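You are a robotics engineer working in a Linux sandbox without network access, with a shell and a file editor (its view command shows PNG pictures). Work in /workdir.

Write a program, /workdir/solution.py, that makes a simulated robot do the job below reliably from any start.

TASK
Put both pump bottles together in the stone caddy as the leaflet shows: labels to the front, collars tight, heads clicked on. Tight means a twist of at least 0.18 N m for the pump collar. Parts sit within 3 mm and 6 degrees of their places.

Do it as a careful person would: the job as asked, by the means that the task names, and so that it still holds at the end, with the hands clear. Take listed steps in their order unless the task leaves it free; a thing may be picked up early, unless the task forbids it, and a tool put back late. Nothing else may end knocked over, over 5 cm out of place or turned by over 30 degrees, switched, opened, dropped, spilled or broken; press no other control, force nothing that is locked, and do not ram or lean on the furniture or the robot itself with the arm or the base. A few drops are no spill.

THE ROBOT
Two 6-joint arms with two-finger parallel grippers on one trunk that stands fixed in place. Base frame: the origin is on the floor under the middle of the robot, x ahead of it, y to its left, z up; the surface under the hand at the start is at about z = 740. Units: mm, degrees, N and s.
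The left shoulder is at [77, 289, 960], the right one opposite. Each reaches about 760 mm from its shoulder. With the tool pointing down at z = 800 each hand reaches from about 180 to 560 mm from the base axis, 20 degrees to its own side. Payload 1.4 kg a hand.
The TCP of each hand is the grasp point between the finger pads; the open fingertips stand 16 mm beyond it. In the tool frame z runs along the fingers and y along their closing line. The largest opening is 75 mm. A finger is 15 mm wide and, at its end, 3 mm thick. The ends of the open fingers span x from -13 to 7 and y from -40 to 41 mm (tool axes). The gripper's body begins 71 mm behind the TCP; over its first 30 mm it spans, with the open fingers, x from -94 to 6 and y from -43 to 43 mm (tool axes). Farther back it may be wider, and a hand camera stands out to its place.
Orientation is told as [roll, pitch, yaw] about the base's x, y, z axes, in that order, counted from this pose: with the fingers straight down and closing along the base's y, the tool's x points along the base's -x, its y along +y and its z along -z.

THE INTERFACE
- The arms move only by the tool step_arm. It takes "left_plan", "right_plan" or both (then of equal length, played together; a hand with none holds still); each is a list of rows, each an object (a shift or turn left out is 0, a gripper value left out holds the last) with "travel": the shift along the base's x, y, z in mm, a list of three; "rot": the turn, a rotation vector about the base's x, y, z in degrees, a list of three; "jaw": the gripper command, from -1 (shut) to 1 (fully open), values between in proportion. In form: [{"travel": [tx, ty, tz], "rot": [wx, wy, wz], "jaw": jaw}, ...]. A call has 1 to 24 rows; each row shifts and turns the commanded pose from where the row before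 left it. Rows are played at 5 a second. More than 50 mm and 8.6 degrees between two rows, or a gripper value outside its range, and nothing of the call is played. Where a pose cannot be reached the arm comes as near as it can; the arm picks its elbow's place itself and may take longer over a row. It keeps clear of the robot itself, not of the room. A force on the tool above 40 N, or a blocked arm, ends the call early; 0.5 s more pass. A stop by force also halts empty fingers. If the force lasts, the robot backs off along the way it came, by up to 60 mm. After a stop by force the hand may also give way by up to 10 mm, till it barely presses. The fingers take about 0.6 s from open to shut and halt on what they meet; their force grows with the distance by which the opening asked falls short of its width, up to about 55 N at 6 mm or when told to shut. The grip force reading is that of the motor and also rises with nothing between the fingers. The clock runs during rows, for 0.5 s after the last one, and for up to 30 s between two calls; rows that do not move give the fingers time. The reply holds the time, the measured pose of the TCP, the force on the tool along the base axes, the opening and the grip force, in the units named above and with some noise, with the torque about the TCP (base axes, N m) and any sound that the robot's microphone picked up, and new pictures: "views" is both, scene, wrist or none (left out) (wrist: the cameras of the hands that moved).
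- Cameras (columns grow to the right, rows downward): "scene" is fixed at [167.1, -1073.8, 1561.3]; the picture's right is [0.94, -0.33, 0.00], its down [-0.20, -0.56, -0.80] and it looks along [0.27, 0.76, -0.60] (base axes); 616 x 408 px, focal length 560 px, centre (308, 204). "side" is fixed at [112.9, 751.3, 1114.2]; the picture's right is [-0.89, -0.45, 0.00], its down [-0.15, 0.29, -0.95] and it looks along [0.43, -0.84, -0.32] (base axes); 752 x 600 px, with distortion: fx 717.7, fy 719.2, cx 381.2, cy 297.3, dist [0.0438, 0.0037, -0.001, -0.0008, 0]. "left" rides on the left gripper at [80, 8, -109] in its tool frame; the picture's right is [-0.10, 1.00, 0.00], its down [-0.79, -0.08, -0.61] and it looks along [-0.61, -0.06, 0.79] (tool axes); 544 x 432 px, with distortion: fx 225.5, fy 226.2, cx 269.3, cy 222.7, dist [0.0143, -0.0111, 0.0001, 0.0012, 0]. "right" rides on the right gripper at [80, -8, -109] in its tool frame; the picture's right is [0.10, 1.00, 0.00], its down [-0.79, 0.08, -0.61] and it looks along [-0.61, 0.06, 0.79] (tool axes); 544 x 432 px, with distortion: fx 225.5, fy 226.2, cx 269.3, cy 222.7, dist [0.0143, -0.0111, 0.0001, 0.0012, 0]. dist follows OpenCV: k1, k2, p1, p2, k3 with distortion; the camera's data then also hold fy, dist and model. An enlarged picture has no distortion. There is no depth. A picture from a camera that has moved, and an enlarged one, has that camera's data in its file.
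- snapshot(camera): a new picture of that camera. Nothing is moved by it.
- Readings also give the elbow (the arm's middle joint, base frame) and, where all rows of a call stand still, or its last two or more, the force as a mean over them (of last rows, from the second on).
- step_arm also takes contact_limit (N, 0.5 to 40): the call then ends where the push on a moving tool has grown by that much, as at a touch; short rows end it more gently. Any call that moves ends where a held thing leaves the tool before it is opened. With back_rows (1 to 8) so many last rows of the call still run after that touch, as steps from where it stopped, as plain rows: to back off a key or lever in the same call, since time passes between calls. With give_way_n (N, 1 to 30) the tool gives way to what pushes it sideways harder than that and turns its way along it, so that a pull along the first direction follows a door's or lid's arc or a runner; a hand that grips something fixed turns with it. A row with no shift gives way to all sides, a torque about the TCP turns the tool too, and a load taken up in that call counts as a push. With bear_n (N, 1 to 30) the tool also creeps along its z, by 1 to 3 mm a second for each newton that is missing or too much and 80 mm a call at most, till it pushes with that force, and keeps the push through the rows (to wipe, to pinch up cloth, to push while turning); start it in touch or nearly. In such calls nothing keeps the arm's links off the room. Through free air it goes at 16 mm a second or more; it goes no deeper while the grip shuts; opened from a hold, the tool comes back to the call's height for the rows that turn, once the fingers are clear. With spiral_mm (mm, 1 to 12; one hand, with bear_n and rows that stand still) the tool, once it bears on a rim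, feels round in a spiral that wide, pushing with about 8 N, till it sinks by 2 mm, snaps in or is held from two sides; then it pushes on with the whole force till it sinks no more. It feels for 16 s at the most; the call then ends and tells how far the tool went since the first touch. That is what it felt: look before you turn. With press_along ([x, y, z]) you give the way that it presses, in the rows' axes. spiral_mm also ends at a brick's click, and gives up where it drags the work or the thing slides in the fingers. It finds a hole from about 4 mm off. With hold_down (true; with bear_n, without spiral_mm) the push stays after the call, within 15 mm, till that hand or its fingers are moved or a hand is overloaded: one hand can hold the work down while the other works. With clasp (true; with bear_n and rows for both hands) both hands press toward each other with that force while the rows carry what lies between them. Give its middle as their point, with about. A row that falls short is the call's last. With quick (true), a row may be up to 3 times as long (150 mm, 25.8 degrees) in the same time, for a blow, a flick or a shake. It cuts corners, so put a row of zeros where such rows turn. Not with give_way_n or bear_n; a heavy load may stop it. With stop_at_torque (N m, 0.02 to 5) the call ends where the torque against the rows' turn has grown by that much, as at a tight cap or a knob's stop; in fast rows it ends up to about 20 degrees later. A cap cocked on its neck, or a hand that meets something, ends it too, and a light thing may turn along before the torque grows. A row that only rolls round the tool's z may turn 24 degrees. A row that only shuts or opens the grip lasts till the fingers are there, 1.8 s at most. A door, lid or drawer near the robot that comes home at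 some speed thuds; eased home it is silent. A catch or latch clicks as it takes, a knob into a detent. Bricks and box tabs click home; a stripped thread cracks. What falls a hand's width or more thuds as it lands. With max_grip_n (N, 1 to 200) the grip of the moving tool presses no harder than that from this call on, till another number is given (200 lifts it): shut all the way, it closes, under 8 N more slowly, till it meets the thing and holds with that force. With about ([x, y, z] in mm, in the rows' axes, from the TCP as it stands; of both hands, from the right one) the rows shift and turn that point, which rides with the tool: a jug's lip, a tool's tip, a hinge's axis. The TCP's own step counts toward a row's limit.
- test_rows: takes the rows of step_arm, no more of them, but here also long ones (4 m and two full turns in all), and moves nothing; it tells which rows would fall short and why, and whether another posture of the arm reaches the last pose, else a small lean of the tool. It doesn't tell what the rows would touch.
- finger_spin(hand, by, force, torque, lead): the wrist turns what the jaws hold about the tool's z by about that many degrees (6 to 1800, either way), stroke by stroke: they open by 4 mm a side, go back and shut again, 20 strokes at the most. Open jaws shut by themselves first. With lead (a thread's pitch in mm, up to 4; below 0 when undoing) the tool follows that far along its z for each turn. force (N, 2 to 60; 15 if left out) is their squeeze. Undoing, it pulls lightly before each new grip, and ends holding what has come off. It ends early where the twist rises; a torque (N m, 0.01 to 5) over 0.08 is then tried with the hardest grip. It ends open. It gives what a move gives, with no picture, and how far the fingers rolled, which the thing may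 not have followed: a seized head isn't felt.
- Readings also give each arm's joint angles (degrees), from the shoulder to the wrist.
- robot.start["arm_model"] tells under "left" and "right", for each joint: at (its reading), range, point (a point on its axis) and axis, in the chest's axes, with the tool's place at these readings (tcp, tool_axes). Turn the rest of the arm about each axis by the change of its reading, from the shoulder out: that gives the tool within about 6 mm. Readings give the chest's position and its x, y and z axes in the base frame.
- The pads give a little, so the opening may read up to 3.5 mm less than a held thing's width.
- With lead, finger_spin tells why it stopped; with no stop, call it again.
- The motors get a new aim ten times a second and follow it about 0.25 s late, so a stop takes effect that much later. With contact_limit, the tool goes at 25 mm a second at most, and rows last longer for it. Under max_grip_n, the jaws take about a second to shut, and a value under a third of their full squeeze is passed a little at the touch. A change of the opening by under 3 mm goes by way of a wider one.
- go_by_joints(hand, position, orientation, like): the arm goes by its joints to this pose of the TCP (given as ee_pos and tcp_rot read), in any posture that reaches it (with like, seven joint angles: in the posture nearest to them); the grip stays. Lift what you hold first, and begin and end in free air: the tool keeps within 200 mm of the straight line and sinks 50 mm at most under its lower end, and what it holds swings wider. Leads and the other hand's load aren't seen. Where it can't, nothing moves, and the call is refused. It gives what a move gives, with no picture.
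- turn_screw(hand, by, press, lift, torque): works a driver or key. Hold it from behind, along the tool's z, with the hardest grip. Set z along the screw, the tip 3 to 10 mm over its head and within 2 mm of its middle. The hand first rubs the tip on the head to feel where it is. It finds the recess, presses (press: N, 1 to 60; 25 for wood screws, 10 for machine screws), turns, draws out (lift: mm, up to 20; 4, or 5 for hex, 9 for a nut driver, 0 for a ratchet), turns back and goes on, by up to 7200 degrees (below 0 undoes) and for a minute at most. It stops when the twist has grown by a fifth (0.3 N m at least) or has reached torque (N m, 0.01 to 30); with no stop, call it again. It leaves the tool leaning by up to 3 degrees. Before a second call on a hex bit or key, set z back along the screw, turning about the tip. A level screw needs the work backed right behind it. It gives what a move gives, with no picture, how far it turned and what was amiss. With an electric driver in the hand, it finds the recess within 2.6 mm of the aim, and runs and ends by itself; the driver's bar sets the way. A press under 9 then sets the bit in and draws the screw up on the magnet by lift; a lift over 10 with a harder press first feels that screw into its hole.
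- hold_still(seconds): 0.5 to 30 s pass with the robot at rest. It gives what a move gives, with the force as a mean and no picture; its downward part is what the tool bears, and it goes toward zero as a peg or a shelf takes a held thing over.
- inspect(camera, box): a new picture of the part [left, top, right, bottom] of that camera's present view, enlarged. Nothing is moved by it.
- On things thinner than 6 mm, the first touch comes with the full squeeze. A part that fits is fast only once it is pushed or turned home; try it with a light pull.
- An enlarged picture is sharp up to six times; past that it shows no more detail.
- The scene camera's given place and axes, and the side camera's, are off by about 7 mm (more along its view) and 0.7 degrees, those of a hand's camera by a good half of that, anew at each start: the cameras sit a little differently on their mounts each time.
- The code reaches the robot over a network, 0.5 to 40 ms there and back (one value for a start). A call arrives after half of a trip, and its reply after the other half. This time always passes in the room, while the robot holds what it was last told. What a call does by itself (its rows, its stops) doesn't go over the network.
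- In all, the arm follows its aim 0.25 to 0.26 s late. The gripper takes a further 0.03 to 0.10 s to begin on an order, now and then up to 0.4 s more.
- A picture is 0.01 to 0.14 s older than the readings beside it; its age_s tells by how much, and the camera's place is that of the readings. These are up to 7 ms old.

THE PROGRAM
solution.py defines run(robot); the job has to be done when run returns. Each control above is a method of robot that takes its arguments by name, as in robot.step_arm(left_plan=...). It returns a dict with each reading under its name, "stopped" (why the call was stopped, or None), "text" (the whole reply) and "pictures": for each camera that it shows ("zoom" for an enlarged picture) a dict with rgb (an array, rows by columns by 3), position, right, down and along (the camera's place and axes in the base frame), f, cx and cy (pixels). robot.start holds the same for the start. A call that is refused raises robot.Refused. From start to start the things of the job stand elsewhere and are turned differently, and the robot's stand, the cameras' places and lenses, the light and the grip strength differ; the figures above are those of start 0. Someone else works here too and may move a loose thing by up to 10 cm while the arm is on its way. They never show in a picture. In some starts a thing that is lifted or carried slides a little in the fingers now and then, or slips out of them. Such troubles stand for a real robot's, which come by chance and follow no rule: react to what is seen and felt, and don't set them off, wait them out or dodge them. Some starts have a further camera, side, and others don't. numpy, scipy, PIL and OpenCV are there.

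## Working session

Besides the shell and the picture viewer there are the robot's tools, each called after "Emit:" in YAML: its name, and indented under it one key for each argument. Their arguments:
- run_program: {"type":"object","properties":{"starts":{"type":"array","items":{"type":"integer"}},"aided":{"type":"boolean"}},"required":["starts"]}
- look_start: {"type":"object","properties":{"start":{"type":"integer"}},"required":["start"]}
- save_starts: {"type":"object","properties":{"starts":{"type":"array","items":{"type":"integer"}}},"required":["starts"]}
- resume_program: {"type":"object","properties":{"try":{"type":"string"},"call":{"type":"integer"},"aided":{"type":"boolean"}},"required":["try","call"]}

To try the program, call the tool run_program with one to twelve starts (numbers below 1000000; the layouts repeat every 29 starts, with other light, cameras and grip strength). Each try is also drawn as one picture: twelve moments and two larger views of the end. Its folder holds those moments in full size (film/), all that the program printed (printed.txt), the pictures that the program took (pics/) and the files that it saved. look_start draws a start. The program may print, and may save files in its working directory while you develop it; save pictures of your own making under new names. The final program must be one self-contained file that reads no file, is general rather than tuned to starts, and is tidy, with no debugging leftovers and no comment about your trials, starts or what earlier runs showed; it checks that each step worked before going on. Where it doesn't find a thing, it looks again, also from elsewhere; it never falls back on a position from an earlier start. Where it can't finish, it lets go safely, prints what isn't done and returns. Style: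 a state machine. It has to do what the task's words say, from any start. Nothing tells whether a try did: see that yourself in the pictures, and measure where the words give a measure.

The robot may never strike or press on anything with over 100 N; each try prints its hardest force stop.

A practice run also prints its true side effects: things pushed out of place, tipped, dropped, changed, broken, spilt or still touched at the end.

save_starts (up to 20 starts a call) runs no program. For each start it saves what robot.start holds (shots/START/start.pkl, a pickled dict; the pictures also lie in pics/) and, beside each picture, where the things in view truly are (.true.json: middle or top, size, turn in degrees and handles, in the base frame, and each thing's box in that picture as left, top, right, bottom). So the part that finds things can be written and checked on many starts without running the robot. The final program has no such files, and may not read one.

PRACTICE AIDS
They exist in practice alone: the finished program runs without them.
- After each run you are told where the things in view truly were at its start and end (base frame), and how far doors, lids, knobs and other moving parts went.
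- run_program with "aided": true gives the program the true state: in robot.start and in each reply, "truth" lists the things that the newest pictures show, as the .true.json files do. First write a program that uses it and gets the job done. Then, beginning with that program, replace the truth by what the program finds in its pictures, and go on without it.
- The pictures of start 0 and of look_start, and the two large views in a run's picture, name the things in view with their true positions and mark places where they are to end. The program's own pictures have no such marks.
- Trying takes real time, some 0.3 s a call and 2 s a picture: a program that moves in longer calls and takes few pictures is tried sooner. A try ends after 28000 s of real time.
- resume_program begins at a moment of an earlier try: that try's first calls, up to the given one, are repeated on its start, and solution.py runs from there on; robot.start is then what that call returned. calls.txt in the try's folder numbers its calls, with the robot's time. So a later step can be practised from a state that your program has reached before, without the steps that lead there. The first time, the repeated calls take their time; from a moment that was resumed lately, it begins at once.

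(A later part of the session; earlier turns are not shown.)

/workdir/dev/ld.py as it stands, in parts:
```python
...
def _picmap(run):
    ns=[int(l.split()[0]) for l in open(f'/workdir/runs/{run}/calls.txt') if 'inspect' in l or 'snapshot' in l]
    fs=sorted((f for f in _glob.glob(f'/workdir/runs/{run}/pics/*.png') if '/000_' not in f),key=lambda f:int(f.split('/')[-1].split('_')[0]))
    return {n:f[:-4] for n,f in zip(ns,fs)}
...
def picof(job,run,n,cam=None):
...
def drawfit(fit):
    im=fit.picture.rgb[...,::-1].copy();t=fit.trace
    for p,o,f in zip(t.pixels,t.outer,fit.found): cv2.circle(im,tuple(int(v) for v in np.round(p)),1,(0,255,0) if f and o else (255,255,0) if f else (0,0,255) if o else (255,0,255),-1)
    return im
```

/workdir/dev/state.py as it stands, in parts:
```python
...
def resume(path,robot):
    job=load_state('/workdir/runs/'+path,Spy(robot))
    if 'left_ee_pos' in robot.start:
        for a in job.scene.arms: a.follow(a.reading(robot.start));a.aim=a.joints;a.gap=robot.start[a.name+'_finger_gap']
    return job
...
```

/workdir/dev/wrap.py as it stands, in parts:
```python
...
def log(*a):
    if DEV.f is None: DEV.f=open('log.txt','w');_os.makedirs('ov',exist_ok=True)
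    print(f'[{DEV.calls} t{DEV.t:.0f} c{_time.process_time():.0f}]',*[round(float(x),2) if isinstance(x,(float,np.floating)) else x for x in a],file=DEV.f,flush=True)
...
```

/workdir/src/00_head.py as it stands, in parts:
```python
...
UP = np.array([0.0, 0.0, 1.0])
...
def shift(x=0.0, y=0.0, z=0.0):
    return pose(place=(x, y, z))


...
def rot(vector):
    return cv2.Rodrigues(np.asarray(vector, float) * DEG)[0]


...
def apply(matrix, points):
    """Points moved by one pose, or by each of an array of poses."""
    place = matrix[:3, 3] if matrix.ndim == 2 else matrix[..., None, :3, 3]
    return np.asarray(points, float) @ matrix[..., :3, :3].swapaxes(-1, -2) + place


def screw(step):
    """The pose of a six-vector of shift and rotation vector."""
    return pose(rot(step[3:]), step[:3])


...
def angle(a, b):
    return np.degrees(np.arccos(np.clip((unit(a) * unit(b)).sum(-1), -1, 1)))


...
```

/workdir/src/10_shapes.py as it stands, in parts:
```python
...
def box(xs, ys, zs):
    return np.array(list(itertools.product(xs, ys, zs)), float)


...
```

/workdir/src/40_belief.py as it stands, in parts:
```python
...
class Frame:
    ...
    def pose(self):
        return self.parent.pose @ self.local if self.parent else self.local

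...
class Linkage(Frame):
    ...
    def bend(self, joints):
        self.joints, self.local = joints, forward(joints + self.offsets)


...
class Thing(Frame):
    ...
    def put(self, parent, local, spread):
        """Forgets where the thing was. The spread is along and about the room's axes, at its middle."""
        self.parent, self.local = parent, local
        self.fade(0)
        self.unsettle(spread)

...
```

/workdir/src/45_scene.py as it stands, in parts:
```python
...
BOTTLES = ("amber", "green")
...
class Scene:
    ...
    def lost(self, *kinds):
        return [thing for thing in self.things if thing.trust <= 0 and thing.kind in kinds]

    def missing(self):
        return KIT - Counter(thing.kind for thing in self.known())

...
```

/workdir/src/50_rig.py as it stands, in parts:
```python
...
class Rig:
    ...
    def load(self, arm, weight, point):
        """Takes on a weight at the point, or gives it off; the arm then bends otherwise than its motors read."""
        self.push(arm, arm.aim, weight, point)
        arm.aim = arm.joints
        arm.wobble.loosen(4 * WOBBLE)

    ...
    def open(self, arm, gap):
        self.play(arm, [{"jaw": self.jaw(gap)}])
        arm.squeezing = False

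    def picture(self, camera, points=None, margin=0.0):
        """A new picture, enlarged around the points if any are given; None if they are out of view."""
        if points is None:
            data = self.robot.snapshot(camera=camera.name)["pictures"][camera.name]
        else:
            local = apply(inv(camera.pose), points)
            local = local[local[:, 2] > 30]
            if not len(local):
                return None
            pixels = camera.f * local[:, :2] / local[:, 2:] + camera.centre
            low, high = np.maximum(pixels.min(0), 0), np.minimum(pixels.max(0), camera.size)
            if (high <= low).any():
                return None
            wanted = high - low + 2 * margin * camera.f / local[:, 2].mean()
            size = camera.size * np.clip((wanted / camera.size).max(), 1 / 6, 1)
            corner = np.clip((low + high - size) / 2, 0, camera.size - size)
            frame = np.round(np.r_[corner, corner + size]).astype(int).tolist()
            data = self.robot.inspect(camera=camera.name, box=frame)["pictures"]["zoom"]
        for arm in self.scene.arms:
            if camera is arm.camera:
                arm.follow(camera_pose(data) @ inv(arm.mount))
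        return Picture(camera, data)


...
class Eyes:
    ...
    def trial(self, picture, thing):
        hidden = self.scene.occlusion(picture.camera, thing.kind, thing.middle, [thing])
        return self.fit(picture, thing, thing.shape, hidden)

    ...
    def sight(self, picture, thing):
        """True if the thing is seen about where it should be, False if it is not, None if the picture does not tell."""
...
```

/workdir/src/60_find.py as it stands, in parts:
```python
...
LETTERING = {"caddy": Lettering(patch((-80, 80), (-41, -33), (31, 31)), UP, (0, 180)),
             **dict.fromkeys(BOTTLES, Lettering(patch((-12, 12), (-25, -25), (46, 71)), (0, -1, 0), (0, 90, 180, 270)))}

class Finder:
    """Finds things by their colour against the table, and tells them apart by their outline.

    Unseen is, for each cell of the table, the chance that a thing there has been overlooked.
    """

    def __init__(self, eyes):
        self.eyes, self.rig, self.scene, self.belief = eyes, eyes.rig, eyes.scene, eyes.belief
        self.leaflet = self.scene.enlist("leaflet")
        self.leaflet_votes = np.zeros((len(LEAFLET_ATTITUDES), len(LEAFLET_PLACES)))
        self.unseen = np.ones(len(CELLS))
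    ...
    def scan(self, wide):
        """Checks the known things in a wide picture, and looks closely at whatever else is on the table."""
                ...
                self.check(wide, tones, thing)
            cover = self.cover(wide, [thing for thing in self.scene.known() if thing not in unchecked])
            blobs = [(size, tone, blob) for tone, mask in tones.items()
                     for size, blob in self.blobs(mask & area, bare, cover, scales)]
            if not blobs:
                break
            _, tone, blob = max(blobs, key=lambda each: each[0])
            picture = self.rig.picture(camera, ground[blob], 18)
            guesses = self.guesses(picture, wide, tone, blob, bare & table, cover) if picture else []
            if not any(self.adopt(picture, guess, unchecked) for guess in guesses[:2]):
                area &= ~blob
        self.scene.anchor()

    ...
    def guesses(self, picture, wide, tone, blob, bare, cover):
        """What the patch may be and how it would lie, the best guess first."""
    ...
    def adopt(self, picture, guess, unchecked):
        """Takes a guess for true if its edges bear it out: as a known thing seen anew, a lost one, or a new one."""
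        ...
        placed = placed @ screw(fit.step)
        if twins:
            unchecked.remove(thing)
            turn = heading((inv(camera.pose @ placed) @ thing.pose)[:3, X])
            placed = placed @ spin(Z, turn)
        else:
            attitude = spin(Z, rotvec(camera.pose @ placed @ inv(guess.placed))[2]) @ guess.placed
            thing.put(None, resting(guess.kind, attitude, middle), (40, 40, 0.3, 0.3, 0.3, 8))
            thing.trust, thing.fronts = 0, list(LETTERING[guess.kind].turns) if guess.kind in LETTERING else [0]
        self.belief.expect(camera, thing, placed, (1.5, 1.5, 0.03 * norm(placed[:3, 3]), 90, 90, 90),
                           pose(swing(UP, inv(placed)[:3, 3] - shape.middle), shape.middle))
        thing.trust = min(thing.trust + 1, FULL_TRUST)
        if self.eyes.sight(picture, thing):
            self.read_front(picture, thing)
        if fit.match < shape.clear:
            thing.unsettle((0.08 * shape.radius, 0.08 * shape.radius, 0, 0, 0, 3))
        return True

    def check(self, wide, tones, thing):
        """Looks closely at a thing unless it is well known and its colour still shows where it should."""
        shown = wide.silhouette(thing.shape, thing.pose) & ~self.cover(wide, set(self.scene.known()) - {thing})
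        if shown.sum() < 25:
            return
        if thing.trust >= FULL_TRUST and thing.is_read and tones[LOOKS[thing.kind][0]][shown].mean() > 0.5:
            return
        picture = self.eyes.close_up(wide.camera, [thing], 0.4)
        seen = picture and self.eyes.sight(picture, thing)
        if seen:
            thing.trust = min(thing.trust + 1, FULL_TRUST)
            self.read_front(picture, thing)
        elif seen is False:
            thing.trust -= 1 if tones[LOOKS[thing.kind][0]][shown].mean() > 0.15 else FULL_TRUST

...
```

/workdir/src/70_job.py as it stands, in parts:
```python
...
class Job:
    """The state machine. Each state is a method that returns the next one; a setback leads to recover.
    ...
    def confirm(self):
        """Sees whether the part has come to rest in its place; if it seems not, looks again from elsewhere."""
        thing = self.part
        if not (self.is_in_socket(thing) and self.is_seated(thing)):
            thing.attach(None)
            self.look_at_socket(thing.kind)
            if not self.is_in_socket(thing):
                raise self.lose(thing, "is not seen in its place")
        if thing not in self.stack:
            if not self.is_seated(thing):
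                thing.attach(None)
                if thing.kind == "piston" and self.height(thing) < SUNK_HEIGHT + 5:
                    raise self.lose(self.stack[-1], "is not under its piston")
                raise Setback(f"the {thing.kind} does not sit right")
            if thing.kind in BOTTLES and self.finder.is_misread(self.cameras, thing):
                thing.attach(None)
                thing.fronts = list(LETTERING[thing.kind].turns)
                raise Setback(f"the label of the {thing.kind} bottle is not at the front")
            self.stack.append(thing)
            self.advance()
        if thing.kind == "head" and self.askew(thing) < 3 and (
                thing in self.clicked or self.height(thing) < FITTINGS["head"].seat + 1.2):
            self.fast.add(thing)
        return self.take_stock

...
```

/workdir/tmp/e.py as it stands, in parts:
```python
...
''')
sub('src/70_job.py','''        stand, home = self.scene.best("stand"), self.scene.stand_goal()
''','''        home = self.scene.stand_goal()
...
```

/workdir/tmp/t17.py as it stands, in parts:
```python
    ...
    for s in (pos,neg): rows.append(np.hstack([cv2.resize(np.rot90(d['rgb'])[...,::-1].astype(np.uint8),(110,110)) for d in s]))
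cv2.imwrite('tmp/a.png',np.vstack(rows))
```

```bash
cd /workdir && sed -n 186,242p src/10_shapes.py; sed -n 1,170p src/55_plan.py
```

```text
}

# The ways in which a thing can rest, as the direction in it that then points down. It is laid out in the first.
UPRIGHT, UPSIDE_DOWN, ON_SIDE = (0, 0, -1), (0, 1e-6, 1), (1, 0, 0)
RESTS = {
    "caddy": [UPRIGHT],
    "stand": [UPRIGHT],
    "amber": [UPRIGHT, ON_SIDE],
    "green": [UPRIGHT, ON_SIDE],
    "barrel": [(0, -0.995, -0.105), UPSIDE_DOWN],
    "spring": [UPRIGHT, ON_SIDE],
    "piston": [UPRIGHT, (0.994, 0, 0.107)],
    "collar": [UPRIGHT, ON_SIDE, (0.926, 0, 0.377), UPSIDE_DOWN],
    "head": [UPRIGHT, (0, -0.477, -0.878), (0.833, -0.338, -0.438), (-0.833, -0.338, -0.438),
             (0.945, -0.326, 0), (-0.945, -0.326, 0), UPSIDE_DOWN],
}
ROLL_STEPS = {"amber": 90, "green": 90, "head": 360}


def resting(kind, attitude, place, level=TABLE):
    """The pose of a thing that rests in this attitude, with its middle over the place."""
    shape, attitude = SHAPES[kind], pose(attitude)
    lowest = apply(attitude, shape.points)[:, 2].min()
    return shift(*(place[:2] - apply(attitude, shape.middle)[:2]), level - lowest) @ attitude


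# For keeping clear, a thing is a few blocks with rounded corners along its own z axis.
Block = namedtuple("Block", "half_x half_y corner foot top y", defaults=[0.0])


def post(radius, foot, top):
    return Block(radius, radius, radius, foot, top)


def block_distance(points, block):
    dx = abs(points[..., 0]) - block.half_x + block.corner
    dy = abs(points[..., 1] - block.y) - block.half_y + block.corner
    flat = np.hypot(np.maximum(dx, 0), np.maximum(dy, 0)) + np.minimum(np.maximum(dx, dy), 0) - block.corner
    high = abs(points[..., 2] - (block.foot + block.top) / 2) - (block.top - block.foot) / 2
    return np.hypot(np.maximum(flat, 0), np.maximum(high, 0)) + np.minimum(np.maximum(flat, high), 0)


BOTTLE_BLOCKS = [Block(25, 25, 7, 0, 88), post(17, 88, 108)]
BLOCKS = {
    "leaflet": [Block(214, 4, 0, 0, 310)],
    "caddy": [Block(100, 48, 2, 0, 31)],
    "stand": [Block(70, 17.5, 0, 0, 76, y) for y in (-17.5, 17.5)],
    "amber": BOTTLE_BLOCKS,
    "green": BOTTLE_BLOCKS,
    "barrel": [post(3, 0, 60), post(16.2, 94, 97), post(13.2, 60, 106)],
    "spring": [post(8.4, 0, 26)],
    "piston": [post(9.7, 0, 10), post(5.6, 10, 48)],
    "collar": [post(20.7, 0, 29.3)],
    "head": [post(17, 0, 25), Block(8, 13, 4, 14, 24, -25)],
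}


# ---------------------------------------------------------------------------- planning

# A way to hold a thing: the height and the width at which it is gripped, the squeeze, how far the fingertips reach
# past that point, how much wider the fingers open, and how far the closing line may turn away from its x axis.
# A rough hold closes level, however the thing lies, at y in its frame; it only serves to get it out of a corner.
Hold = namedtuple("Hold", "height width force depth room skew rough y", defaults=[8, 14, 90, False, 0])
BOTTLE_HOLDS = [Hold(103.5, 34, 55), Hold(102, 34, 55, 5, 10), Hold(102, 34, 55, 8, 34, rough=True)]

# The first hold is the usual one, the others are for tight places. The stand is taken by its two holes.
HOLDS = {
    "amber": BOTTLE_HOLDS,
    "green": BOTTLE_HOLDS,
    "barrel": [Hold(96, 32.4, 50), Hold(96, 32.4, 50, 5, 10), Hold(76, 26.1, 50, 5, 10), Hold(46, 5.7, 50, 6, 12),
               Hold(25, 5.7, 50, 5, 12), Hold(9, 5.7, 50, 4, 12), Hold(12, 5.7, 50, 3, 24, rough=True),
               Hold(82, 26.1, 50, 8, 36, rough=True)],
    "spring": [Hold(22, 16.8, 10), Hold(22, 16.8, 10, 5, 10), Hold(23.5, 16.8, 10, 3.5, 10),
               Hold(13, 16.8, 4, 6, 22, rough=True)],
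    "piston": [Hold(35, 11.2, 25), Hold(42, 11.2, 25, 6, 10), Hold(5, 19.3, 25, 6, 10),
               Hold(24, 11.2, 15, 5, 48, rough=True)],
    "collar": [Hold(13, 41.4, 30), Hold(13, 41.4, 30, 5, 10), Hold(13, 41.4, 20, 8, 18, rough=True)],
    "head": [Hold(18, 34, 55, 8, 14, 30), Hold(18, 34, 55, 8, 10, 45), Hold(14, 34, 55, 7, 10, 45),
             Hold(14, 34, 20, 8, 16, rough=True), Hold(15, 34, 20, 8, 36, rough=True, y=-9)],
    "stand": [Hold(75, 50.5, 200, 8, 16.5, 0)],
}

# Heights of a part's foot above that of its bottle: when it is clear of what it goes into, when it meets the
# narrowest place on its way, when it is let go, and when it has come to rest. Then what it goes into, counted
# from the caddy up. A piston with no spring under it sinks to SUNK_HEIGHT.
Fitting = namedtuple("Fitting", "clear gate release seat host")
FITTINGS = {
    "amber": Fitting(24, 24, 0, 0, 0),
    "green": Fitting(24, 24, 0, 0, 0),
    "barrel": Fitting(108, 48, 25, 14, 1),
    "spring": Fitting(120, 120, 110, 82, 2),
    "piston": Fitting(120, 120, 109, 108, 2),
    "collar": Fitting(156, 131, 101.5, 101.5, 4),
    "head": Fitting(156, 156, 152, 144.6, 4),
}
SUNK_HEIGHT = 82.0
TOPPLING = {"head": [(0.55, -0.835, 0), (-0.55, -0.835, 0)]}  # set down on its spout, a head falls on its side
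FACING = BOTTLES + ("head",)
GRIP_TURNS, GRIP_LEANS = np.meshgrid(np.arange(0, 360, 6.0), np.r_[-156:157:6, 56, 58, 63], indexing="ij")
HOVER, SKIM = 40.0, 15.0
TRAVEL_ROOM = 28.0
JOINT_LEVERS = np.array([8.0, 8, 6, 4, 3, 2])
EASY, AWKWARD = 6.0, 9.0
HANDY_PLACES = [(380, -300), (380, 300), (330, 0), (460, -400), (460, 380), (440, -540)]

# Grips are tool poses in the thing's frame. A final move takes the thing to its place in a bottle or the caddy.
Picks = namedtuple("Picks", "arm hold grips costs")
Move = namedtuple("Move", "cost arm thing hold grip goal final")


@functools.lru_cache
def approaches(depth):
    """The closing line crosses the z axis at each turn, and the fingers lean about that line."""
    pad = shift(depth - FINGER_FRONT - 0.5, 0, depth - FINGER[0, 0])
    return spin(Z, GRIP_TURNS + 90) @ TOOL_DOWN @ spin(Y, -GRIP_LEANS) @ pad


def grips(hold, placed):
    return shift(0, hold.y, hold.height) @ (inv(pose(placed)) if hold.rough else np.eye(4)) @ approaches(hold.depth)


def poor_view(grip):
    """The cost of how badly the hand's camera sees the foot of a thing in this grip."""
    lean = np.degrees(np.arctan2(-grip[..., Z, X], -grip[..., Z, Z]))
    return ((lean - 20) / 50) ** 2 + 4 * np.exp(-((lean + 33) / 18) ** 2)


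def shortfall(value, comfortable, least):
    """A cost that rises from nothing at a comfortable value to one at the least that will do."""
    return np.where(value < least, np.inf, (np.maximum(comfortable - value, 0) / (comfortable - least)) ** 2)


def cheapest(moves):
    return min((move for move in moves if move and np.isfinite(move.cost)), key=lambda move: move.cost, default=None)


class Planner:
    """Chooses grips, places and ways.

    Table holds two corners of the part of it that may be used. Unrest adds chance to the costs, so that a grip
    that failed is not tried over and over.
    """

    def __init__(self, scene):
        self.scene, self.random = scene, np.random.default_rng(0)
        self.table, self.unrest = None, 0.0

    def strain(self, arm, tools, lift, gap, obstacles):
        """How near the arm comes to its limits, to obstacles and to the resting hand at each tool pose and above it.

        An open fingertip may brush the table, which the soft arm gives way to.
        """
        joints = arm.joints_for(np.array([aloft(tools, height) for height in (0, lift / 2, lift)]))
        tips = place_balls(tools, hand_balls(round(gap))[:TIP_BALLS])
        cost = 4 * shortfall(arm.leeway(joints).min(0), 20, 2)
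        cost += 3 * shortfall((tips[..., 2] - tips[..., 3]).min(-1) - TABLE, 4, -3.5)
        able = np.isfinite(cost)
        if able.any():
            balls, other = arm.balls(joints[:, able], gap), self.scene.other(arm)
            obstacles = obstacles + [other.berth(other.rest)]
            cost[able] += shortfall(self.scene.distances(balls[..., :TIP_BALLS, :], obstacles, 0).min((0, 2)), 5, 0.5)
            cost[able] += 4 * shortfall(self.scene.distances(balls[..., TIP_BALLS:, :], obstacles).min((0, 2)), 10, 1)
        return cost

    def screening(self, cameras, target, obstacles):
        """From nothing to one, how much the obstacles hide the target from a camera at each of these poses."""
        line = np.linspace(target, cameras[..., :3, 3], 16, axis=-2)
        room = self.scene.distances(np.concatenate([line, 0 * line[..., :1]], -1), obstacles, 0).min(-1)
        return np.clip(0.4 - room / 16, 0, 1)

    def grip_costs(self, arm, thing, hold, placed, obstacles, lift=HOVER):
        tools = placed @ grips(hold, placed)
        allowed = (abs(wrap(2 * GRIP_TURNS)) <= 2 * hold.skew) & (tools[..., Z, Z] < 0.3)
        cost, itself = np.where(allowed, 0, np.inf), [(placed, thing.blocks)]
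        if thing.kind == "stand":
            cost, itself = cost + 8 * shortfall(28 - abs(GRIP_LEANS - 21), 22, 0), []
        cost[allowed] += self.strain(arm, tools[allowed], lift, hold.width + hold.room, obstacles + itself)
        able = np.isfinite(cost)
        cameras = np.array([aloft(tools[able], height) for height in (0, HOVER)]) @ arm.camera.local
        cost[able] += 1.5 * self.screening(cameras, apply(placed, [0, 0, hold.height]), obstacles).sum(0)
        for waves in (GRIP_LEANS / 20, 4 * GRIP_TURNS * DEG):
            cost += self.unrest * (1 + np.sin(waves + self.random.uniform(0, 2 * math.pi))) / 2
        return cost + 4 * tools[..., Z, Y] ** 2 + (wrap(2 * GRIP_TURNS) / 80) ** 2 * (hold.skew < 90)

    def picks(self, thing, placed, obstacles, holds):
        """The grips that can take the thing from a pose; of a round thing, only the best at each lean."""
        found = []
        for arm, hold in itertools.product(self.scene.arms, holds):
            cost = self.grip_costs(arm, thing, hold, placed, obstacles)
            cost += 1.5 * math.sqrt(HOLDS[thing.kind].index(hold)) + EASY * hold.rough
            keep = np.isfinite(cost) & ((cost == cost.min(0)) | (thing.kind in FACING))
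            if keep.any():
                found.append(Picks(arm, hold, grips(hold, placed)[keep], cost[keep]))
        return found

    def all_picks(self, thing, ignore=None):
        return self.picks(thing, thing.pose, self.scene.obstacles([thing, ignore]), HOLDS[thing.kind])

    def is_awkward(self, thing):
        """Whether the thing would be hard to take once the bottles are in the way."""
        usual = self.picks(thing, thing.pose, self.scene.lasting(), HOLDS[thing.kind][:1])
        return all(picks.costs.min() > 4 for picks in usual)

    def fitting(self, thing, picks, socket):
        """The best way to take the part to its place with one of these grips."""
        fitting = FITTINGS[thing.kind]
        goals = socket @ spin(Z, np.arange(0, 360, 360 if thing.kind in FACING else 10))
        lowered = goals @ shift(z=fitting.release)
        cost = picks.costs + poor_view(picks.grips) + self.strain(
            picks.arm, lowered[:, None] @ picks.grips, fitting.clear - fitting.release + 18,
            picks.hold.width + picks.hold.room, self.scene.obstacles([thing]))
        goal, grip = np.unravel_index(cost.argmin(), cost.shape)
        return Move(cost[goal, grip], picks.arm, thing, picks.hold, picks.grips[grip], goals[goal], True)

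    def putting(self, thing, picks, goal):
        """The best way to put the thing down at the goal with one of these grips.

        The stand is heavy for its grip, so its way should be short and close to the table. Its two ends look
        alike, so it is never turned far enough for them to be mixed up.
        """
        arm, hold, all_grips, cost = picks
        cost = cost + self.strain(arm, goal @ all_grips, HOVER, hold.width + hold.room, self.scene.obstacles([thing]))
        grip = all_grips[cost.argmin()]
        if thing.kind == "stand" and cost.min() < np.inf:
            cost += norm(unscrew(inv(goal) @ thing.pose)) / 200 + EASY * (self.skim(arm, thing, grip, goal) is None)
            cost += 4 * shortfall(90 - self.scene.stand_turn(goal), 55, 20)
        return Move(cost.min(), arm, thing, hold, grip, goal, False)
```

```bash
cd /workdir && export OMP_NUM_THREADS=1 OPENBLAS_NUM_THREADS=1 && sed -n 200,290p src/55_plan.py; cat dev/fault.py; cat dev/faults.json | head -30; ls runs/043_start2222/st | tr '\n' ' '; ls runs/032_start1001/st runs/032_start1007/st | tr '\n' ' '; grep -n "blob" dev/trace.py; sed -n 40,112p src/00_head.py | grep -A3 "^def "
```

```text
        return arm.joints_for(way @ grip) if able and room.min() > min(10, room[0] - 1, room[-1] - 1) else None

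    def free_places(self, thing, attitude, keep_off):
        """Poses on the table, in several parts of it and at several turns, with room around them."""
        (near, right), (_, left) = self.table
        wishes = HANDY_PLACES + [thing.middle[:2]] * (thing.kind == "stand")
        spots = box(np.arange(near, max(601, wishes[-1][0]), 20), np.arange(right, left, 20), [0])
        obstacles = self.scene.obstacles([thing]) + self.scene.lasting() + keep_off
        for turn in range(0, 360, 30):
            placed = resting(thing.kind, spin(Z, turn) @ attitude, np.zeros(2))
            points = spots[:, None] + apply(placed, thing.balls[:, :3])
            room = np.min([block_distance(apply(inv(frame), points), block) - thing.balls[:, 3]
                           for frame, blocks in obstacles for block in blocks], axis=(0, 2))
            cramped = 200 * shortfall(room, 60, 12) + 100 * shortfall(points[..., 0].min(1) - near, 40, 0)
            if np.isfinite(cramped).any():
                for spot in {np.argmin(cramped + norm(spots[:, :2] - wish, axis=1)) for wish in wishes}:
                    yield shift(*spots[spot]) @ placed

    def detour(self, thing, all_picks, socket, keep_off=()):
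        """The best way to put the thing down where it can be gripped anew, and taken on to the socket if given.

        Where it cannot be taken on at once, it is best put where the next grip can come nearest to its top.
        A bottle whose label is not yet found is stood up.
        """
        present, attitude = thing.settled()
        downs = RESTS[thing.kind] + TOPPLING.get(thing.kind, [])
        attitudes = [attitude] + [pose(swing(unit(down), -UP)) for down in downs if down[Z] < present[Z]]
        moves = [cheapest(self.putting(thing, picks, goal) for picks in all_picks)
                 for attitude in (attitudes if thing.is_read or socket is None else attitudes[-1:])
                 for goal in self.free_places(thing, attitude, list(keep_off))]
        best, obstacles = None, self.scene.obstacles([thing]) + self.scene.lasting()
        for move in sorted(filter(None, moves), key=lambda each: each.cost):
            if socket is None:
                return move
            if best and move.cost + 2.5 > best.cost:
                break
            following = self.picks(thing, move.goal, obstacles, HOLDS[thing.kind][:3 if move.goal[Z, Z] < -0.9 else 1])
            onward = cheapest(self.fitting(thing, picks, socket) for picks in following)
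            regrips = [(picks.costs + angle(picks.grips[:, :3, Z], -UP) / 5).min() for picks in following]
            rest = onward.cost + 1.5 if onward else min(regrips, default=50) + 2 * AWKWARD
            best = cheapest([best, move._replace(cost=move.cost + rest)])
        return best

    def onward(self, thing, all_picks, socket, due):
        """The best move with one of these grips: straight to the socket if the part is due and that is easy."""
        direct = cheapest(self.fitting(thing, picks, socket) for picks in all_picks
                          if due and thing.is_read and not picks.hold.rough)
        return direct if direct and direct.cost < EASY else cheapest([direct, self.detour(thing, all_picks, socket)])

    def clearing(self, thing, blocker):
        """The best way to move another thing out of the way, with the cost of the grip that this allows."""
        freed = self.all_picks(thing, blocker)
        if not freed:
            return None
        arm, hold, all_grips, costs = min(freed, key=lambda picks: picks.costs.min())
        balls = arm.balls(arm.joints_for(thing.pose @ all_grips[costs.argmin()]), hold.width + hold.room)
        keep_off = [(shift(*ball[:3]), [post(ball[3], -ball[3], ball[3])]) for ball in balls if ball[3] > 11]
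        move = self.detour(blocker, self.all_picks(blocker), None, keep_off)
        return move and move._replace(cost=costs.min() + 0.2 * move.cost + (blocker.kind == "stand"))

    def plan(self, thing, socket, due):
        """The next move that gets a loose part on its way."""
        picks = self.all_picks(thing)
        least = min((each.costs.min() for each in picks), default=np.inf)
        if least > EASY:
            clearing = cheapest(self.clearing(thing, other) for other in self.scene.loose()
                                if other is not thing and norm(other.middle - thing.middle) < 280)
            if clearing and clearing.cost + 2 < least:
                return clearing._replace(cost=clearing.cost + AWKWARD)
        return self.onward(thing, picks, socket, due)

    def replan(self, move, socket):
        """The best move for the held thing as it sits in the fingers; at the worst it is put down as it hangs."""
        _, arm, thing, hold, _, goal, final = move
        picks = Picks(arm, hold, inv(thing.local)[None], np.zeros(1))
        if thing.kind == "stand":
            return (goal is not None and self.rocking(thing, [picks], goal)) or self.detour(thing, [picks], None)
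        return self.onward(thing, [picks], socket, final) or cheapest(
            self.putting(thing, picks, place) for place in self.free_places(thing, TOOL_DOWN @ thing.local, []))

    def stroke(self, thing, placed):
        """The arm and the grips, in their order, for the longest easy clockwise turn of a thing about its axis.

        With them come the numbers of those grips that are best entered and left from above.
        """
        best, obstacles = (0, None, None), self.scene.obstacles([thing])
        hold, count = HOLDS[thing.kind][0], len(GRIP_TURNS)
        for arm in self.scene.arms:
            cost = self.grip_costs(arm, thing, hold, placed, obstacles, 10)
            entering = self.grip_costs(arm, thing, hold, placed, obstacles, 70)
            for first, lean in np.argwhere(cost < EASY):
import json as _json
_START=_os.getcwd().split('start')[-1]
_FAULTS=_json.load(open('/workdir/dev/faults.json')).get(_START,[])
_carry=Job.carry;_play=Rig.play
class _F: armed=None
def _fcarry(self):
    _F.armed=next((f for f in _FAULTS if f[0]==self.move.thing.kind),None) if self.move.goal is not None else None
    try: return _carry(self)
    finally: _F.armed=None
_fcarry.__name__='carry';Job.carry=_fcarry
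def _fplay(self,arm,rows,**o):
    f=_F.armed
    if not (f and arm.held): return _play(self,arm,rows,**o)
    _FAULTS.remove(f);_F.armed=None
    n=max(1,int(len(rows)*f[1]));rows=[dict(r) for r in rows[:n]]
    if len(rows)>1: _play(self,arm,rows[:-1])
    rows[-1]['jaw']=self.jaw(arm.gap+12)
    _play(self,arm,rows[-1:]+[{},{},{}]);_play(self,arm,[{'jaw':-1.0}]);arm.aim=arm.joints
    log('FAULT',f,'at',arm.held.middle)
    return 'the held thing left the tool (injected)'
Rig.play=_fplay
_choose=Job.choose
def _fchoose(self):
    for f in list(_FAULTS):
        if f[0].startswith('turn'):
            self.scene.best(f[0][4:]).turn_frame(f[1]);_FAULTS.remove(f);log('FAULT',f)
    return _choose(self)
_fchoose.__name__='choose';Job.choose=_fchoose
{"1010":[["turnamber",90],["spring",0.4]],
"1011":[["turngreen",180],["piston",0.3]],
"1012":[["turnamber",270],["collar",0.4]],
"1002":[["amber",0.7],["collar",0.4]],
"1004":[["barrel",0.5],["head",0.7]],
"1005":[["barrel",0.8],["collar",0.7]]}
105_choose.pkl 112_grasp.pkl 117_insert.pkl 143_choose.pkl 153_grasp.pkl 167_choose.pkl 174_grasp.pkl 178_recover.pkl 244_choose.pkl 247_choose.pkl 251_choose.pkl 258_choose.pkl 262_choose.pkl 267_choose.pkl 271_choose.pkl 275_choose.pkl 281_choose.pkl 285_choose.pkl 291_choose.pkl 296_choose.pkl 303_choose.pkl 307_choose.pkl 311_choose.pkl 314_choose.pkl 319_choose.pkl 324_choose.pkl 326_choose.pkl 331_choose.pkl 334_choose.pkl 341_choose.pkl 344_choose.pkl 349_choose.pkl 353_choose.pkl 359_choose.pkl 61_choose.pkl 69_grasp.pkl 83_choose.pkl 93_grasp.pkl runs/032_start1001/st: 103_choose.pkl 110_grasp.pkl 116_recover.pkl 173_choose.pkl 179_grasp.pkl 184_insert.pkl 211_choose.pkl 220_grasp.pkl 234_choose.pkl 237_choose.pkl 242_choose.pkl 246_choose.pkl 250_choose.pkl 312_choose.pkl 59_choose.pkl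 68_grasp.pkl 82_choose.pkl 91_grasp.pkl  runs/032_start1007/st: 137_choose.pkl 143_grasp.pkl 148_insert.pkl 164_choose.pkl 168_choose.pkl 171_choose.pkl 174_choose.pkl 177_choose.pkl 183_choose.pkl 186_choose.pkl 190_choose.pkl 193_choose.pkl 197_choose.pkl 200_choose.pkl 202_choose.pkl 206_choose.pkl 209_choose.pkl 214_choose.pkl 217_choose.pkl 277_choose.pkl 280_choose.pkl 283_choose.pkl 286_choose.pkl 291_choose.pkl 294_choose.pkl 61_choose.pkl 68_grasp.pkl 74_recover.pkl 17:def _g(self,picture,wide,tone,blob,*a):
18:    r=_guesses(self,picture,wide,tone,blob,*a);log('  blob',wide.camera.name,tone,wide.on_level(np.argwhere(blob).mean(0)[::-1],750)[:2].round(),blob.sum(),[(x.kind,int(x.value),int(angle(x.placed[:3,2],UP))) for x in r]);return r
def shift(x=0.0, y=0.0, z=0.0):
    return pose(place=(x, y, z))


def spin(axis, degrees):
    """The turn about a coordinate axis, for one angle or an array of them."""
    a, b = (axis + 1) % 3, (axis + 2) % 3
    matrix = np.zeros(np.shape(degrees) + (4, 4)) + np.eye(4)
--
def rot(vector):
    return cv2.Rodrigues(np.asarray(vector, float) * DEG)[0]


def rotvec(matrix):
    return Rotation.from_matrix(matrix[..., :3, :3]).as_rotvec(degrees=True)


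def inv(matrix):
    return np.linalg.inv(matrix)


def apply(matrix, points):
    """Points moved by one pose, or by each of an array of poses."""
    place = matrix[:3, 3] if matrix.ndim == 2 else matrix[..., None, :3, 3]
    return np.asarray(points, float) @ matrix[..., :3, :3].swapaxes(-1, -2) + place
--
def screw(step):
    """The pose of a six-vector of shift and rotation vector."""
    return pose(rot(step[3:]), step[:3])

--
def unscrew(matrix):
    return np.r_[matrix[:3, 3], rotvec(matrix)]


def carried(local):
    """Takes a small step of a frame to the step of a frame that rides on it at the given pose."""
    back = local[:3, :3].T
    x, y, z = local[:3, 3] * DEG
--
def angle(a, b):
    return np.degrees(np.arccos(np.clip((unit(a) * unit(b)).sum(-1), -1, 1)))


def swing(a, b):
    """The shortest rotation that takes direction a to direction b."""
    return rot(unit(np.cross(a, b)) * angle(a, b))

--
def wrap(degrees):
    return (degrees + 180) % 360 - 180


def heading(vector):
    return math.degrees(math.atan2(vector[1], vector[0]))
```

```bash
cd /workdir && export OMP_NUM_THREADS=1 OPENBLAS_NUM_THREADS=1 && sed -n 176,282p runs/043_start2222/calls.txt | grep -n "snapshot" | cut -c1-80 | tr '\n' ';'; cat > tmp/s.py <<'E'
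from dev.ld import *
import time,copy
run='043_start2222'
snaps=[int(l.split()[0]) for l in open(f'runs/{run}/calls.txt') if 'snapshot' in l]
ims=[]
for z,cam in [(187,'side'),(190,'scene'),(197,'right'),(204,'left'),(218,'right'),(234,'right'),(255,'right'),(280,'right')]:
    job=load(run+'/st/244_choose.pkl');sc=job.scene
    c={k.name:k for k in sc.fixed_cameras+[a.camera for a in sc.arms]}[cam]
    for a in sc.arms: a.linkage.bend(a.rest)
    w=max(n for n in snaps if n<z)
    wide=picof(job,run,w,c);zoom=picof(job,run,z,c)
    got=[]
    job.rig.picture=lambda *a,**k: zoom
    og=job.finder.guesses
    def g(picture,wide,tone,blob,*a):
        if tone!='green': return []
        r=og(picture,wide,tone,blob,*a);got.extend(r);return []
    job.finder.guesses=g
    job.finder.check=lambda *a:None
    job.finder.scan(wide)
    if not got: print(z,'no guess');continue
    guess=got[0];thing=sc.lost('green')[0];shape=thing.shape
    middle=apply(guess.placed,shape.middle)
    t=time.time();res=[]
    for turn in box(*3*[(-25,0,25)]):
        thing.put(None,shift(*middle)@pose(rot(turn))@shift(*-middle)@guess.placed,(10,10,10,10,10,10))
        f=job.eyes.trial(wide,thing);res.append((f.match,f.share,f,thing.pose@screw(f.step)))
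    res.sort(key=lambda r:-r[0])
    print(z,middle,round(time.time()-t,1),[round(r[0],2) for r in res[:8]],res[0][1],apply(res[0][3],shape.middle),angle(res[0][3][:3,2],UP),res[0][2].surprise)
    ims.append(drawfit(res[0][2]))
while len(ims)%3: ims.append(0*ims[0])
cv2.imwrite('tmp/a.png',np.vstack([np.hstack([cv2.resize(i,(544,432)) for i in ims[k:k+3]]) for k in range(0,len(ims),3)]))
E
python -m tmp.s
```

```text
10:185 191.3 s snapshot;13:188 191.7 s snapshot;16:191 192.3 s snapshot;21:196 199.8 s snapshot;27:202 208.5 s snapshot;32:207 215.6 s snapshot;41:216 231.8 s snapshot;47:222 240.4 s snapshot;52:227 244.2 s snapshot;57:232 250.4 s snapshot;68:243 265.7 s snapshot;72:247 273.6 s snapshot;75:250 281.3 s snapshot;78:253 284.9 s snapshot;90:265 299.2 s snapshot;95:270 307.2 s snapshot;99:274 315.2 s snapshot;103:278 324.2 s snapshot;187 no guess
190 no guess
197 [ 576.01 -161.94  765.  ] 4.0 [np.float64(0.88), np.float64(0.88), np.float64(0.87), np.float64(0.87), np.float64(0.87), np.float64(0.87), np.float64(0.87), np.float64(0.87)] 0.775438596491228 [ 577.89 -152.11  777.5 ] 114.02880198185981 4.606687685264259
204 [ 587.74 -151.89  765.  ] 2.9 [np.float64(0.79), np.float64(0.77), np.float64(0.72), np.float64(0.72), np.float64(0.72), np.float64(0.7), np.float64(0.69), np.float64(0.68)] 0.8357142857142857 [ 580.38 -142.26  783.78] 61.82621722321425 8.938728633150202
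218 [ 583.53 -154.3   765.  ] 3.1 [np.float64(0.91), np.float64(0.91), np.float64(0.91), np.float64(0.89), np.float64(0.88), np.float64(0.88), np.float64(0.76), np.float64(0.75)] 1.0 [ 579.18 -156.91  774.2 ] 117.26658297671311 6.91217679237582
234 [ 583.99 -154.24  765.  ] 3.2 [np.float64(0.84), np.float64(0.82), np.float64(0.81), np.float64(0.81), np.float64(0.81), np.float64(0.81), np.float64(0.8), np.float64(0.79)] 0.5360501567398119 [ 583.53 -148.52  765.15] 113.88671275386501 2.417386375967407
255 [ 590.99 -152.87  765.  ] 3.2 [np.float64(0.82), np.float64(0.82), np.float64(0.81), np.float64(0.81), np.float64(0.79), np.float64(0.78), np.float64(0.67), np.float64(0.64)] 0.9040404040404041 [ 587.32 -152.37  768.89] 114.16834114344412 6.306106327115968
280 [ 598.42 -138.06  765.  ] 3.5 [np.float64(0.77), np.float64(0.75), np.float64(0.75), np.float64(0.74), np.float64(0.7), np.float64(0.69), np.float64(0.68), np.float64(0.68)] 0.2896341463414634 [ 596.76 -132.15  766.72] 116.30773574009008 1.9271628664097087
```

View /workdir/tmp/a.png

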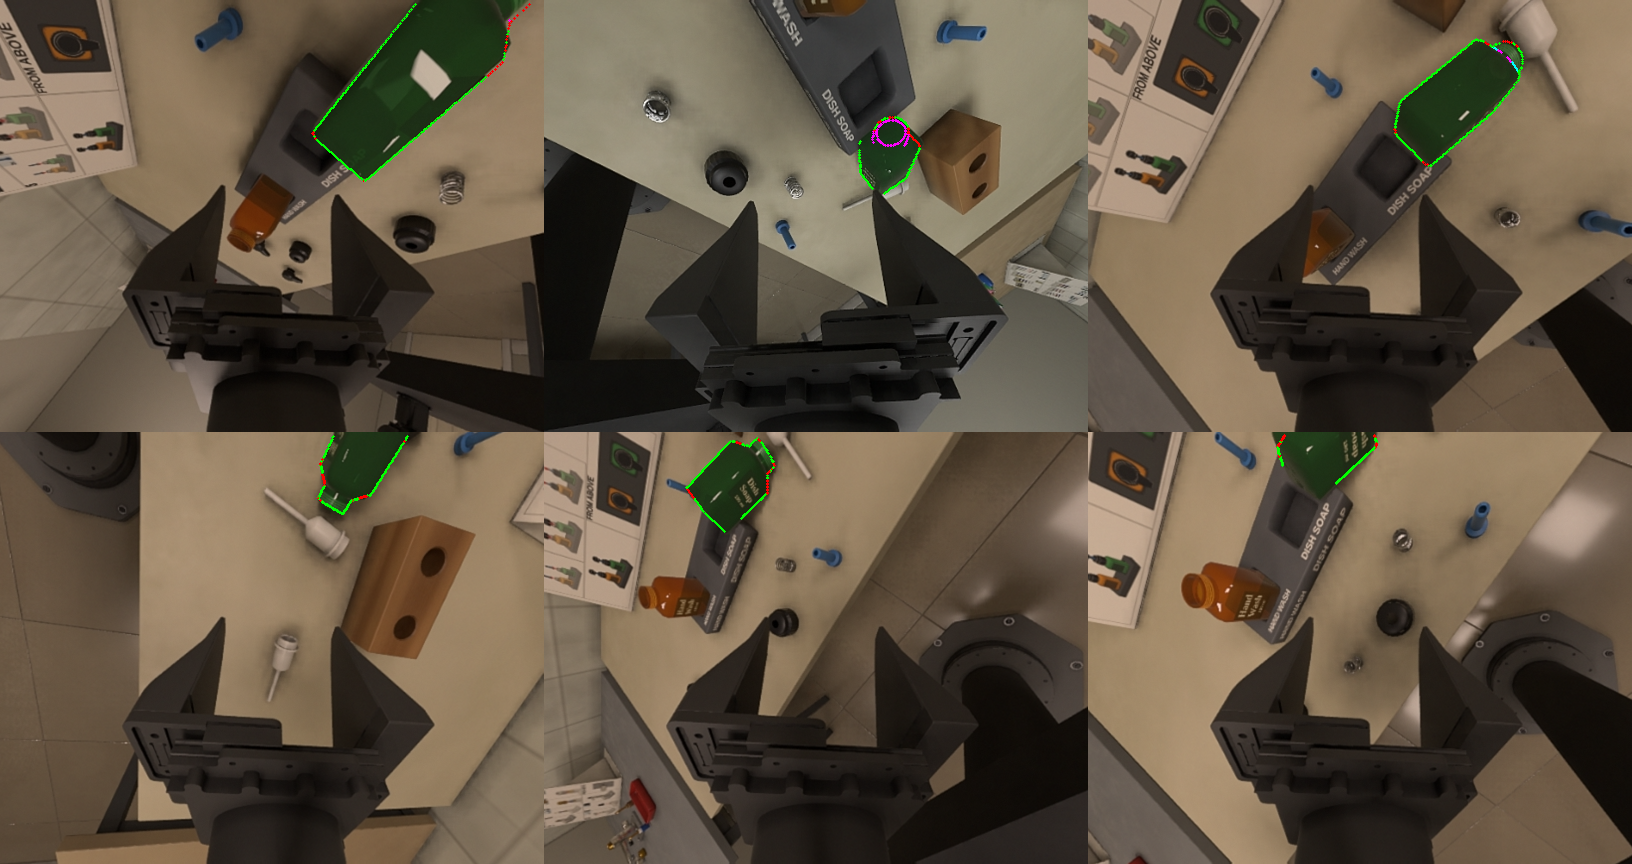

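```bash
cd /workdir && export OMP_NUM_THREADS=1 OPENBLAS_NUM_THREADS=1 && cat > tmp/s.py <<'E'
from dev.sub import *
sub('src/60_find.py','''            if not any(self.adopt(picture, guess, unchecked) for guess in guesses[:2]):
''','''            if not any(self.adopt(picture, guess, unchecked) or self.is_propped(camera, guess) for guess in guesses[:2]):
''',
'''            thing.trust, thing.fronts = 0, list(LETTERING[guess.kind].turns) if guess.kind in LETTERING else [0]
''','''            thing.trust, thing.fronts = 0, all_fronts(thing)
''',
'''

class Finder:''','''

def all_fronts(thing):
    return list(LETTERING[thing.kind].turns) if thing.kind in LETTERING else [0]


class Finder:''',
'''    def check(self, wide''','''    def is_propped(self, camera, guess):
        """Seeks a long thing that is lost in all attitudes near that of the guess, as it may lean on something."""
        lost = self.scene.lost(guess.kind)
        if not (lost and guess.kind in self.scene.missing() and guess.kind in BOTTLES + ("barrel", "piston")):
            return False
        thing, middle = lost[0], apply(guess.placed, lost[0].shape.middle)
        picture = self.rig.picture(camera, apply(guess.placed, thing.shape.points), 25)

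        def match(turn):
            thing.put(None, pose(rot(turn), middle) @ shift(*-middle) @ guess.placed, np.full(6, 10))
            fit = self.eyes.trial(picture, thing)
            return fit.match * (fit.share > 0.5)

        if picture and match(max(box(*[(-25, 0, 25)] * 3), key=match)) > 0.82 and self.eyes.sight(picture, thing):
            thing.trust, thing.fronts = 1, all_fronts(thing)
        return thing.trust > 0

    def check(self, wide''')
sub('src/70_job.py','thing.fronts = list(LETTERING[thing.kind].turns)','thing.fronts = all_fronts(thing)')
E
python -m tmp.s; python dev/lint.py | grep -v "unused local"; ls tmp/x_*; cat tmp/x_stand.py; cat dev/trace.py | head -60
```

```text
unused globals {'run'}
attrs never stored ['as_rotvec', 'equations', 'as_matrix', '_replace', 'from_matrix', 'neighbors', 'Refused', 'simplices', 'from_euler', 'step_arm', 'go_by_joints', 'nsimplex', 'snapshot', 'inspect', 'as_euler']
attrs never loaded []
lines 2693 >120: 1 >130: 0 max 121
tmp/x_stand.py
_start=int(_os.getcwd().split('start')[-1])
_choose=Job.choose
def _c(self):
    if self.scene.stand_goal() is not None: self._moved=True
    elif getattr(self,'_moved',False):
        s=self.scene.best('stand');print('stand believed',s.middle.round(),'home',self.scene.stand_home.pose[:3,3].round())
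        self.travel(*self.planner.viewpoint(s.middle),FULL_GAP);self.rig.picture(self.arm.camera)
        return None
    return _choose(self)
_c.__name__='choose';Job.choose=_c
_rock=Planner.rocking
def _r(self,stand,all_picks,goal):
    if _start%2==0 and stand.parent is None:
        all_picks=[p._replace(costs=p.costs+angle(p.grips[:,:3,2],-UP)) for p in all_picks]
    m=_rock(self,stand,all_picks,goal)
    if m: log('ROCK tilt',angle(m.goal[:3,2],UP),'lean',angle(m.grip[:3,2],-UP))
    return m
Planner.rocking=_r
def _traced(name):
    f=getattr(Job,name)
    def g(self,*a):
        if name!='take_stock': log('==',name)
        if name in('choose','insert','tighten','recover','press','grasp'): _os.makedirs('st',exist_ok=True);dump_state(self,f'st/{DEV.calls}_{name}.pkl')
        try: r=f(self,*a)
        except Exception as e: log('SETBACK',name,str(e)[:200]);raise
        if r and r.__name__ in('approach',) or name=='carry' and r.__name__=='carry':
            m=self.move
            if m.goal is not None: log('MOVE',m.thing.kind,self.side,m.arm.name,'hold',HOLDS[m.thing.kind].index(m.hold),'cost',m.cost,'final',m.final,'lean',angle(m.grip[:3,2],-UP)*np.sign(-m.grip[2,0]),'from',m.thing.middle.round(),'to',m.goal[:2,3].round(),'pick',m.arm.joints_for(m.thing.pose@m.grip).round())
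        if name in('confirm','tighten'): t=self.stacks[self.side][-1];log('SEAT',t.kind,unscrew(t.local),'tilt',angle(t.local[:3,2],UP),t in self.fast)
        if name in('survey','search','recover') and not self.views: log('KNOWN',dict(self.scene.missing()),*[f'{t.kind[:3]}{t.middle[:2].astype(int)}t{t.trust}'+('?' if len(t.fronts)>1 else '') for t in self.scene.known() if not t.parent])
        return r
    g.__name__=name;setattr(Job,name,g)
for _n in 'begin take_stock peer survey search choose approach grasp carry set_down insert press confirm tighten recover review finish'.split(): _traced(_n)
_guesses=Finder.guesses
def _g(self,picture,wide,tone,blob,*a):
    r=_guesses(self,picture,wide,tone,blob,*a);log('  blob',wide.camera.name,tone,wide.on_level(np.argwhere(blob).mean(0)[::-1],750)[:2].round(),blob.sum(),[(x.kind,int(x.value),int(angle(x.placed[:3,2],UP))) for x in r]);return r
Finder.guesses=_g
_sight=Eyes.sight
def _s(self,picture,thing):
    r=_sight(self,picture,thing)
    if r and thing.kind in BOTTLES and thing.parent in self.scene.pockets.values():
        v=[Finder.is_lettered(self,picture,thing,t) for t in (0,90,180,270)]
        if v!=[None]*4: log('  LETTERS',thing.kind,picture.camera.name,str(v),'WRONG' if v[0] is False or any(v[1:]) else '')
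    return r
Eyes.sight=_s
def run(robot):
    import traceback
    job=Job(Spy(robot))
    try: job.run()
    except Exception: log(traceback.format_exc());print(traceback.format_exc()[-300:])
```

```bash
cd /workdir && export OMP_NUM_THREADS=1 OPENBLAS_NUM_THREADS=1 && cat > tmp/s.py <<'E'
from dev.sub import *
sub('src/60_find.py','''bare & table, cover) if picture else []
            if not any(self.adopt(picture, guess, unchecked) or self.is_propped(camera, guess) for guess in guesses[:2]):
''','''bare & table, cover)[:2] if picture else []
            if not any(self.adopt(picture, guess, unchecked) or self.find_propped(camera, guess) for guess in guesses):
''','def is_propped','def find_propped')
E
python -m tmp.s; cat > tmp/x_res.py <<'E'
def run(robot):
    import traceback
    job=resume('043_start2222/st/178_recover.pkl',robot)
    job.begin=job.recover
    _conf=Job.confirm
    def c(self):
        r=_conf(self)
        return None if self.part.kind=='green' else r
    c.__name__='confirm';Job.confirm=c
    job.__dict__.pop('begin');Job.begin=Job.recover
    try: job.run()
    except Exception: log(traceback.format_exc());print(traceback.format_exc()[-300:])
E
dev/B tmp/x_res.py
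```

```text
2818 lines
```

Emit:
resume_program:
  try: "043_start2222"
  call: 178

```text
start 2222: the program ran to its end; ended at 309 s after 117 calls; force stops 0; side effects: none; picture: runs/044_start2222/film.png
truly, at the start (base frame, mm): stone caddy middle [600.0, -12.0, 756.0], turned -94.0 degrees; hand wash bottle middle [760.0, 59.0, 794.0], turned -57.0 degrees; pump barrel middle [544.0, -216.0, 752.0], turned 69.0 degrees; pump spring middle [471.0, -97.0, 753.0], turned 173.0 degrees; pump piston middle [710.0, -97.0, 764.0], turned -151.0 degrees; dish soap bottle middle [663.0, 255.0, 794.0], turned -114.0 degrees; pump barrel middle [554.0, -405.0, 752.0], turned 179.0 degrees; pump spring middle [757.0, -319.0, 753.0], turned 158.0 degrees; pump piston middle [416.0, -138.0, 764.0], turned -106.0 degrees; pump collar middle [436.0, -25.0, 755.0], turned -12.0 degrees; pump head middle [555.0, 262.0, 752.0], turned -110.0 degrees; pump collar middle [494.0, 179.0, 755.0], turned 24.0 degrees; pump head middle [445.0, 314.0, 752.0], turned -59.0 degrees; pump stand middle [672.0, -265.0, 778.0], turned -90.0 degrees
truly, at the end (base frame, mm): stone caddy middle [600.0, -12.0, 756.0], turned -94.0 degrees; hand wash bottle middle [604.0, 40.0, 802.0], turned -94.0 degrees; pump barrel middle [475.0, -469.0, 751.0], turned 70.0 degrees; pump spring middle [471.0, -97.0, 753.0], turned 173.0 degrees; pump piston middle [710.0, -97.0, 764.0], turned -151.0 degrees; dish soap bottle middle [596.0, -63.0, 802.0], turned -93.0 degrees; pump barrel middle [556.0, -405.0, 751.0], turned 179.0 degrees; pump spring middle [451.0, 53.0, 753.0], turned 158.0 degrees; pump piston middle [416.0, -138.0, 764.0], turned -106.0 degrees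; pump collar middle [436.0, -25.0, 755.0], turned -12.0 degrees; pump head middle [555.0, 262.0, 752.0], turned -110.0 degrees; pump collar middle [494.0, 179.0, 755.0], turned 24.0 degrees; pump head middle [445.0, 314.0, 752.0], turned -59.0 degrees; pump stand middle [669.0, -268.0, 778.0], turned -90.0 degrees; leaflet middle [951.0, 48.0, 873.0], turned -97.0 degrees
Setback in approach: the green is not between the fingers.
```

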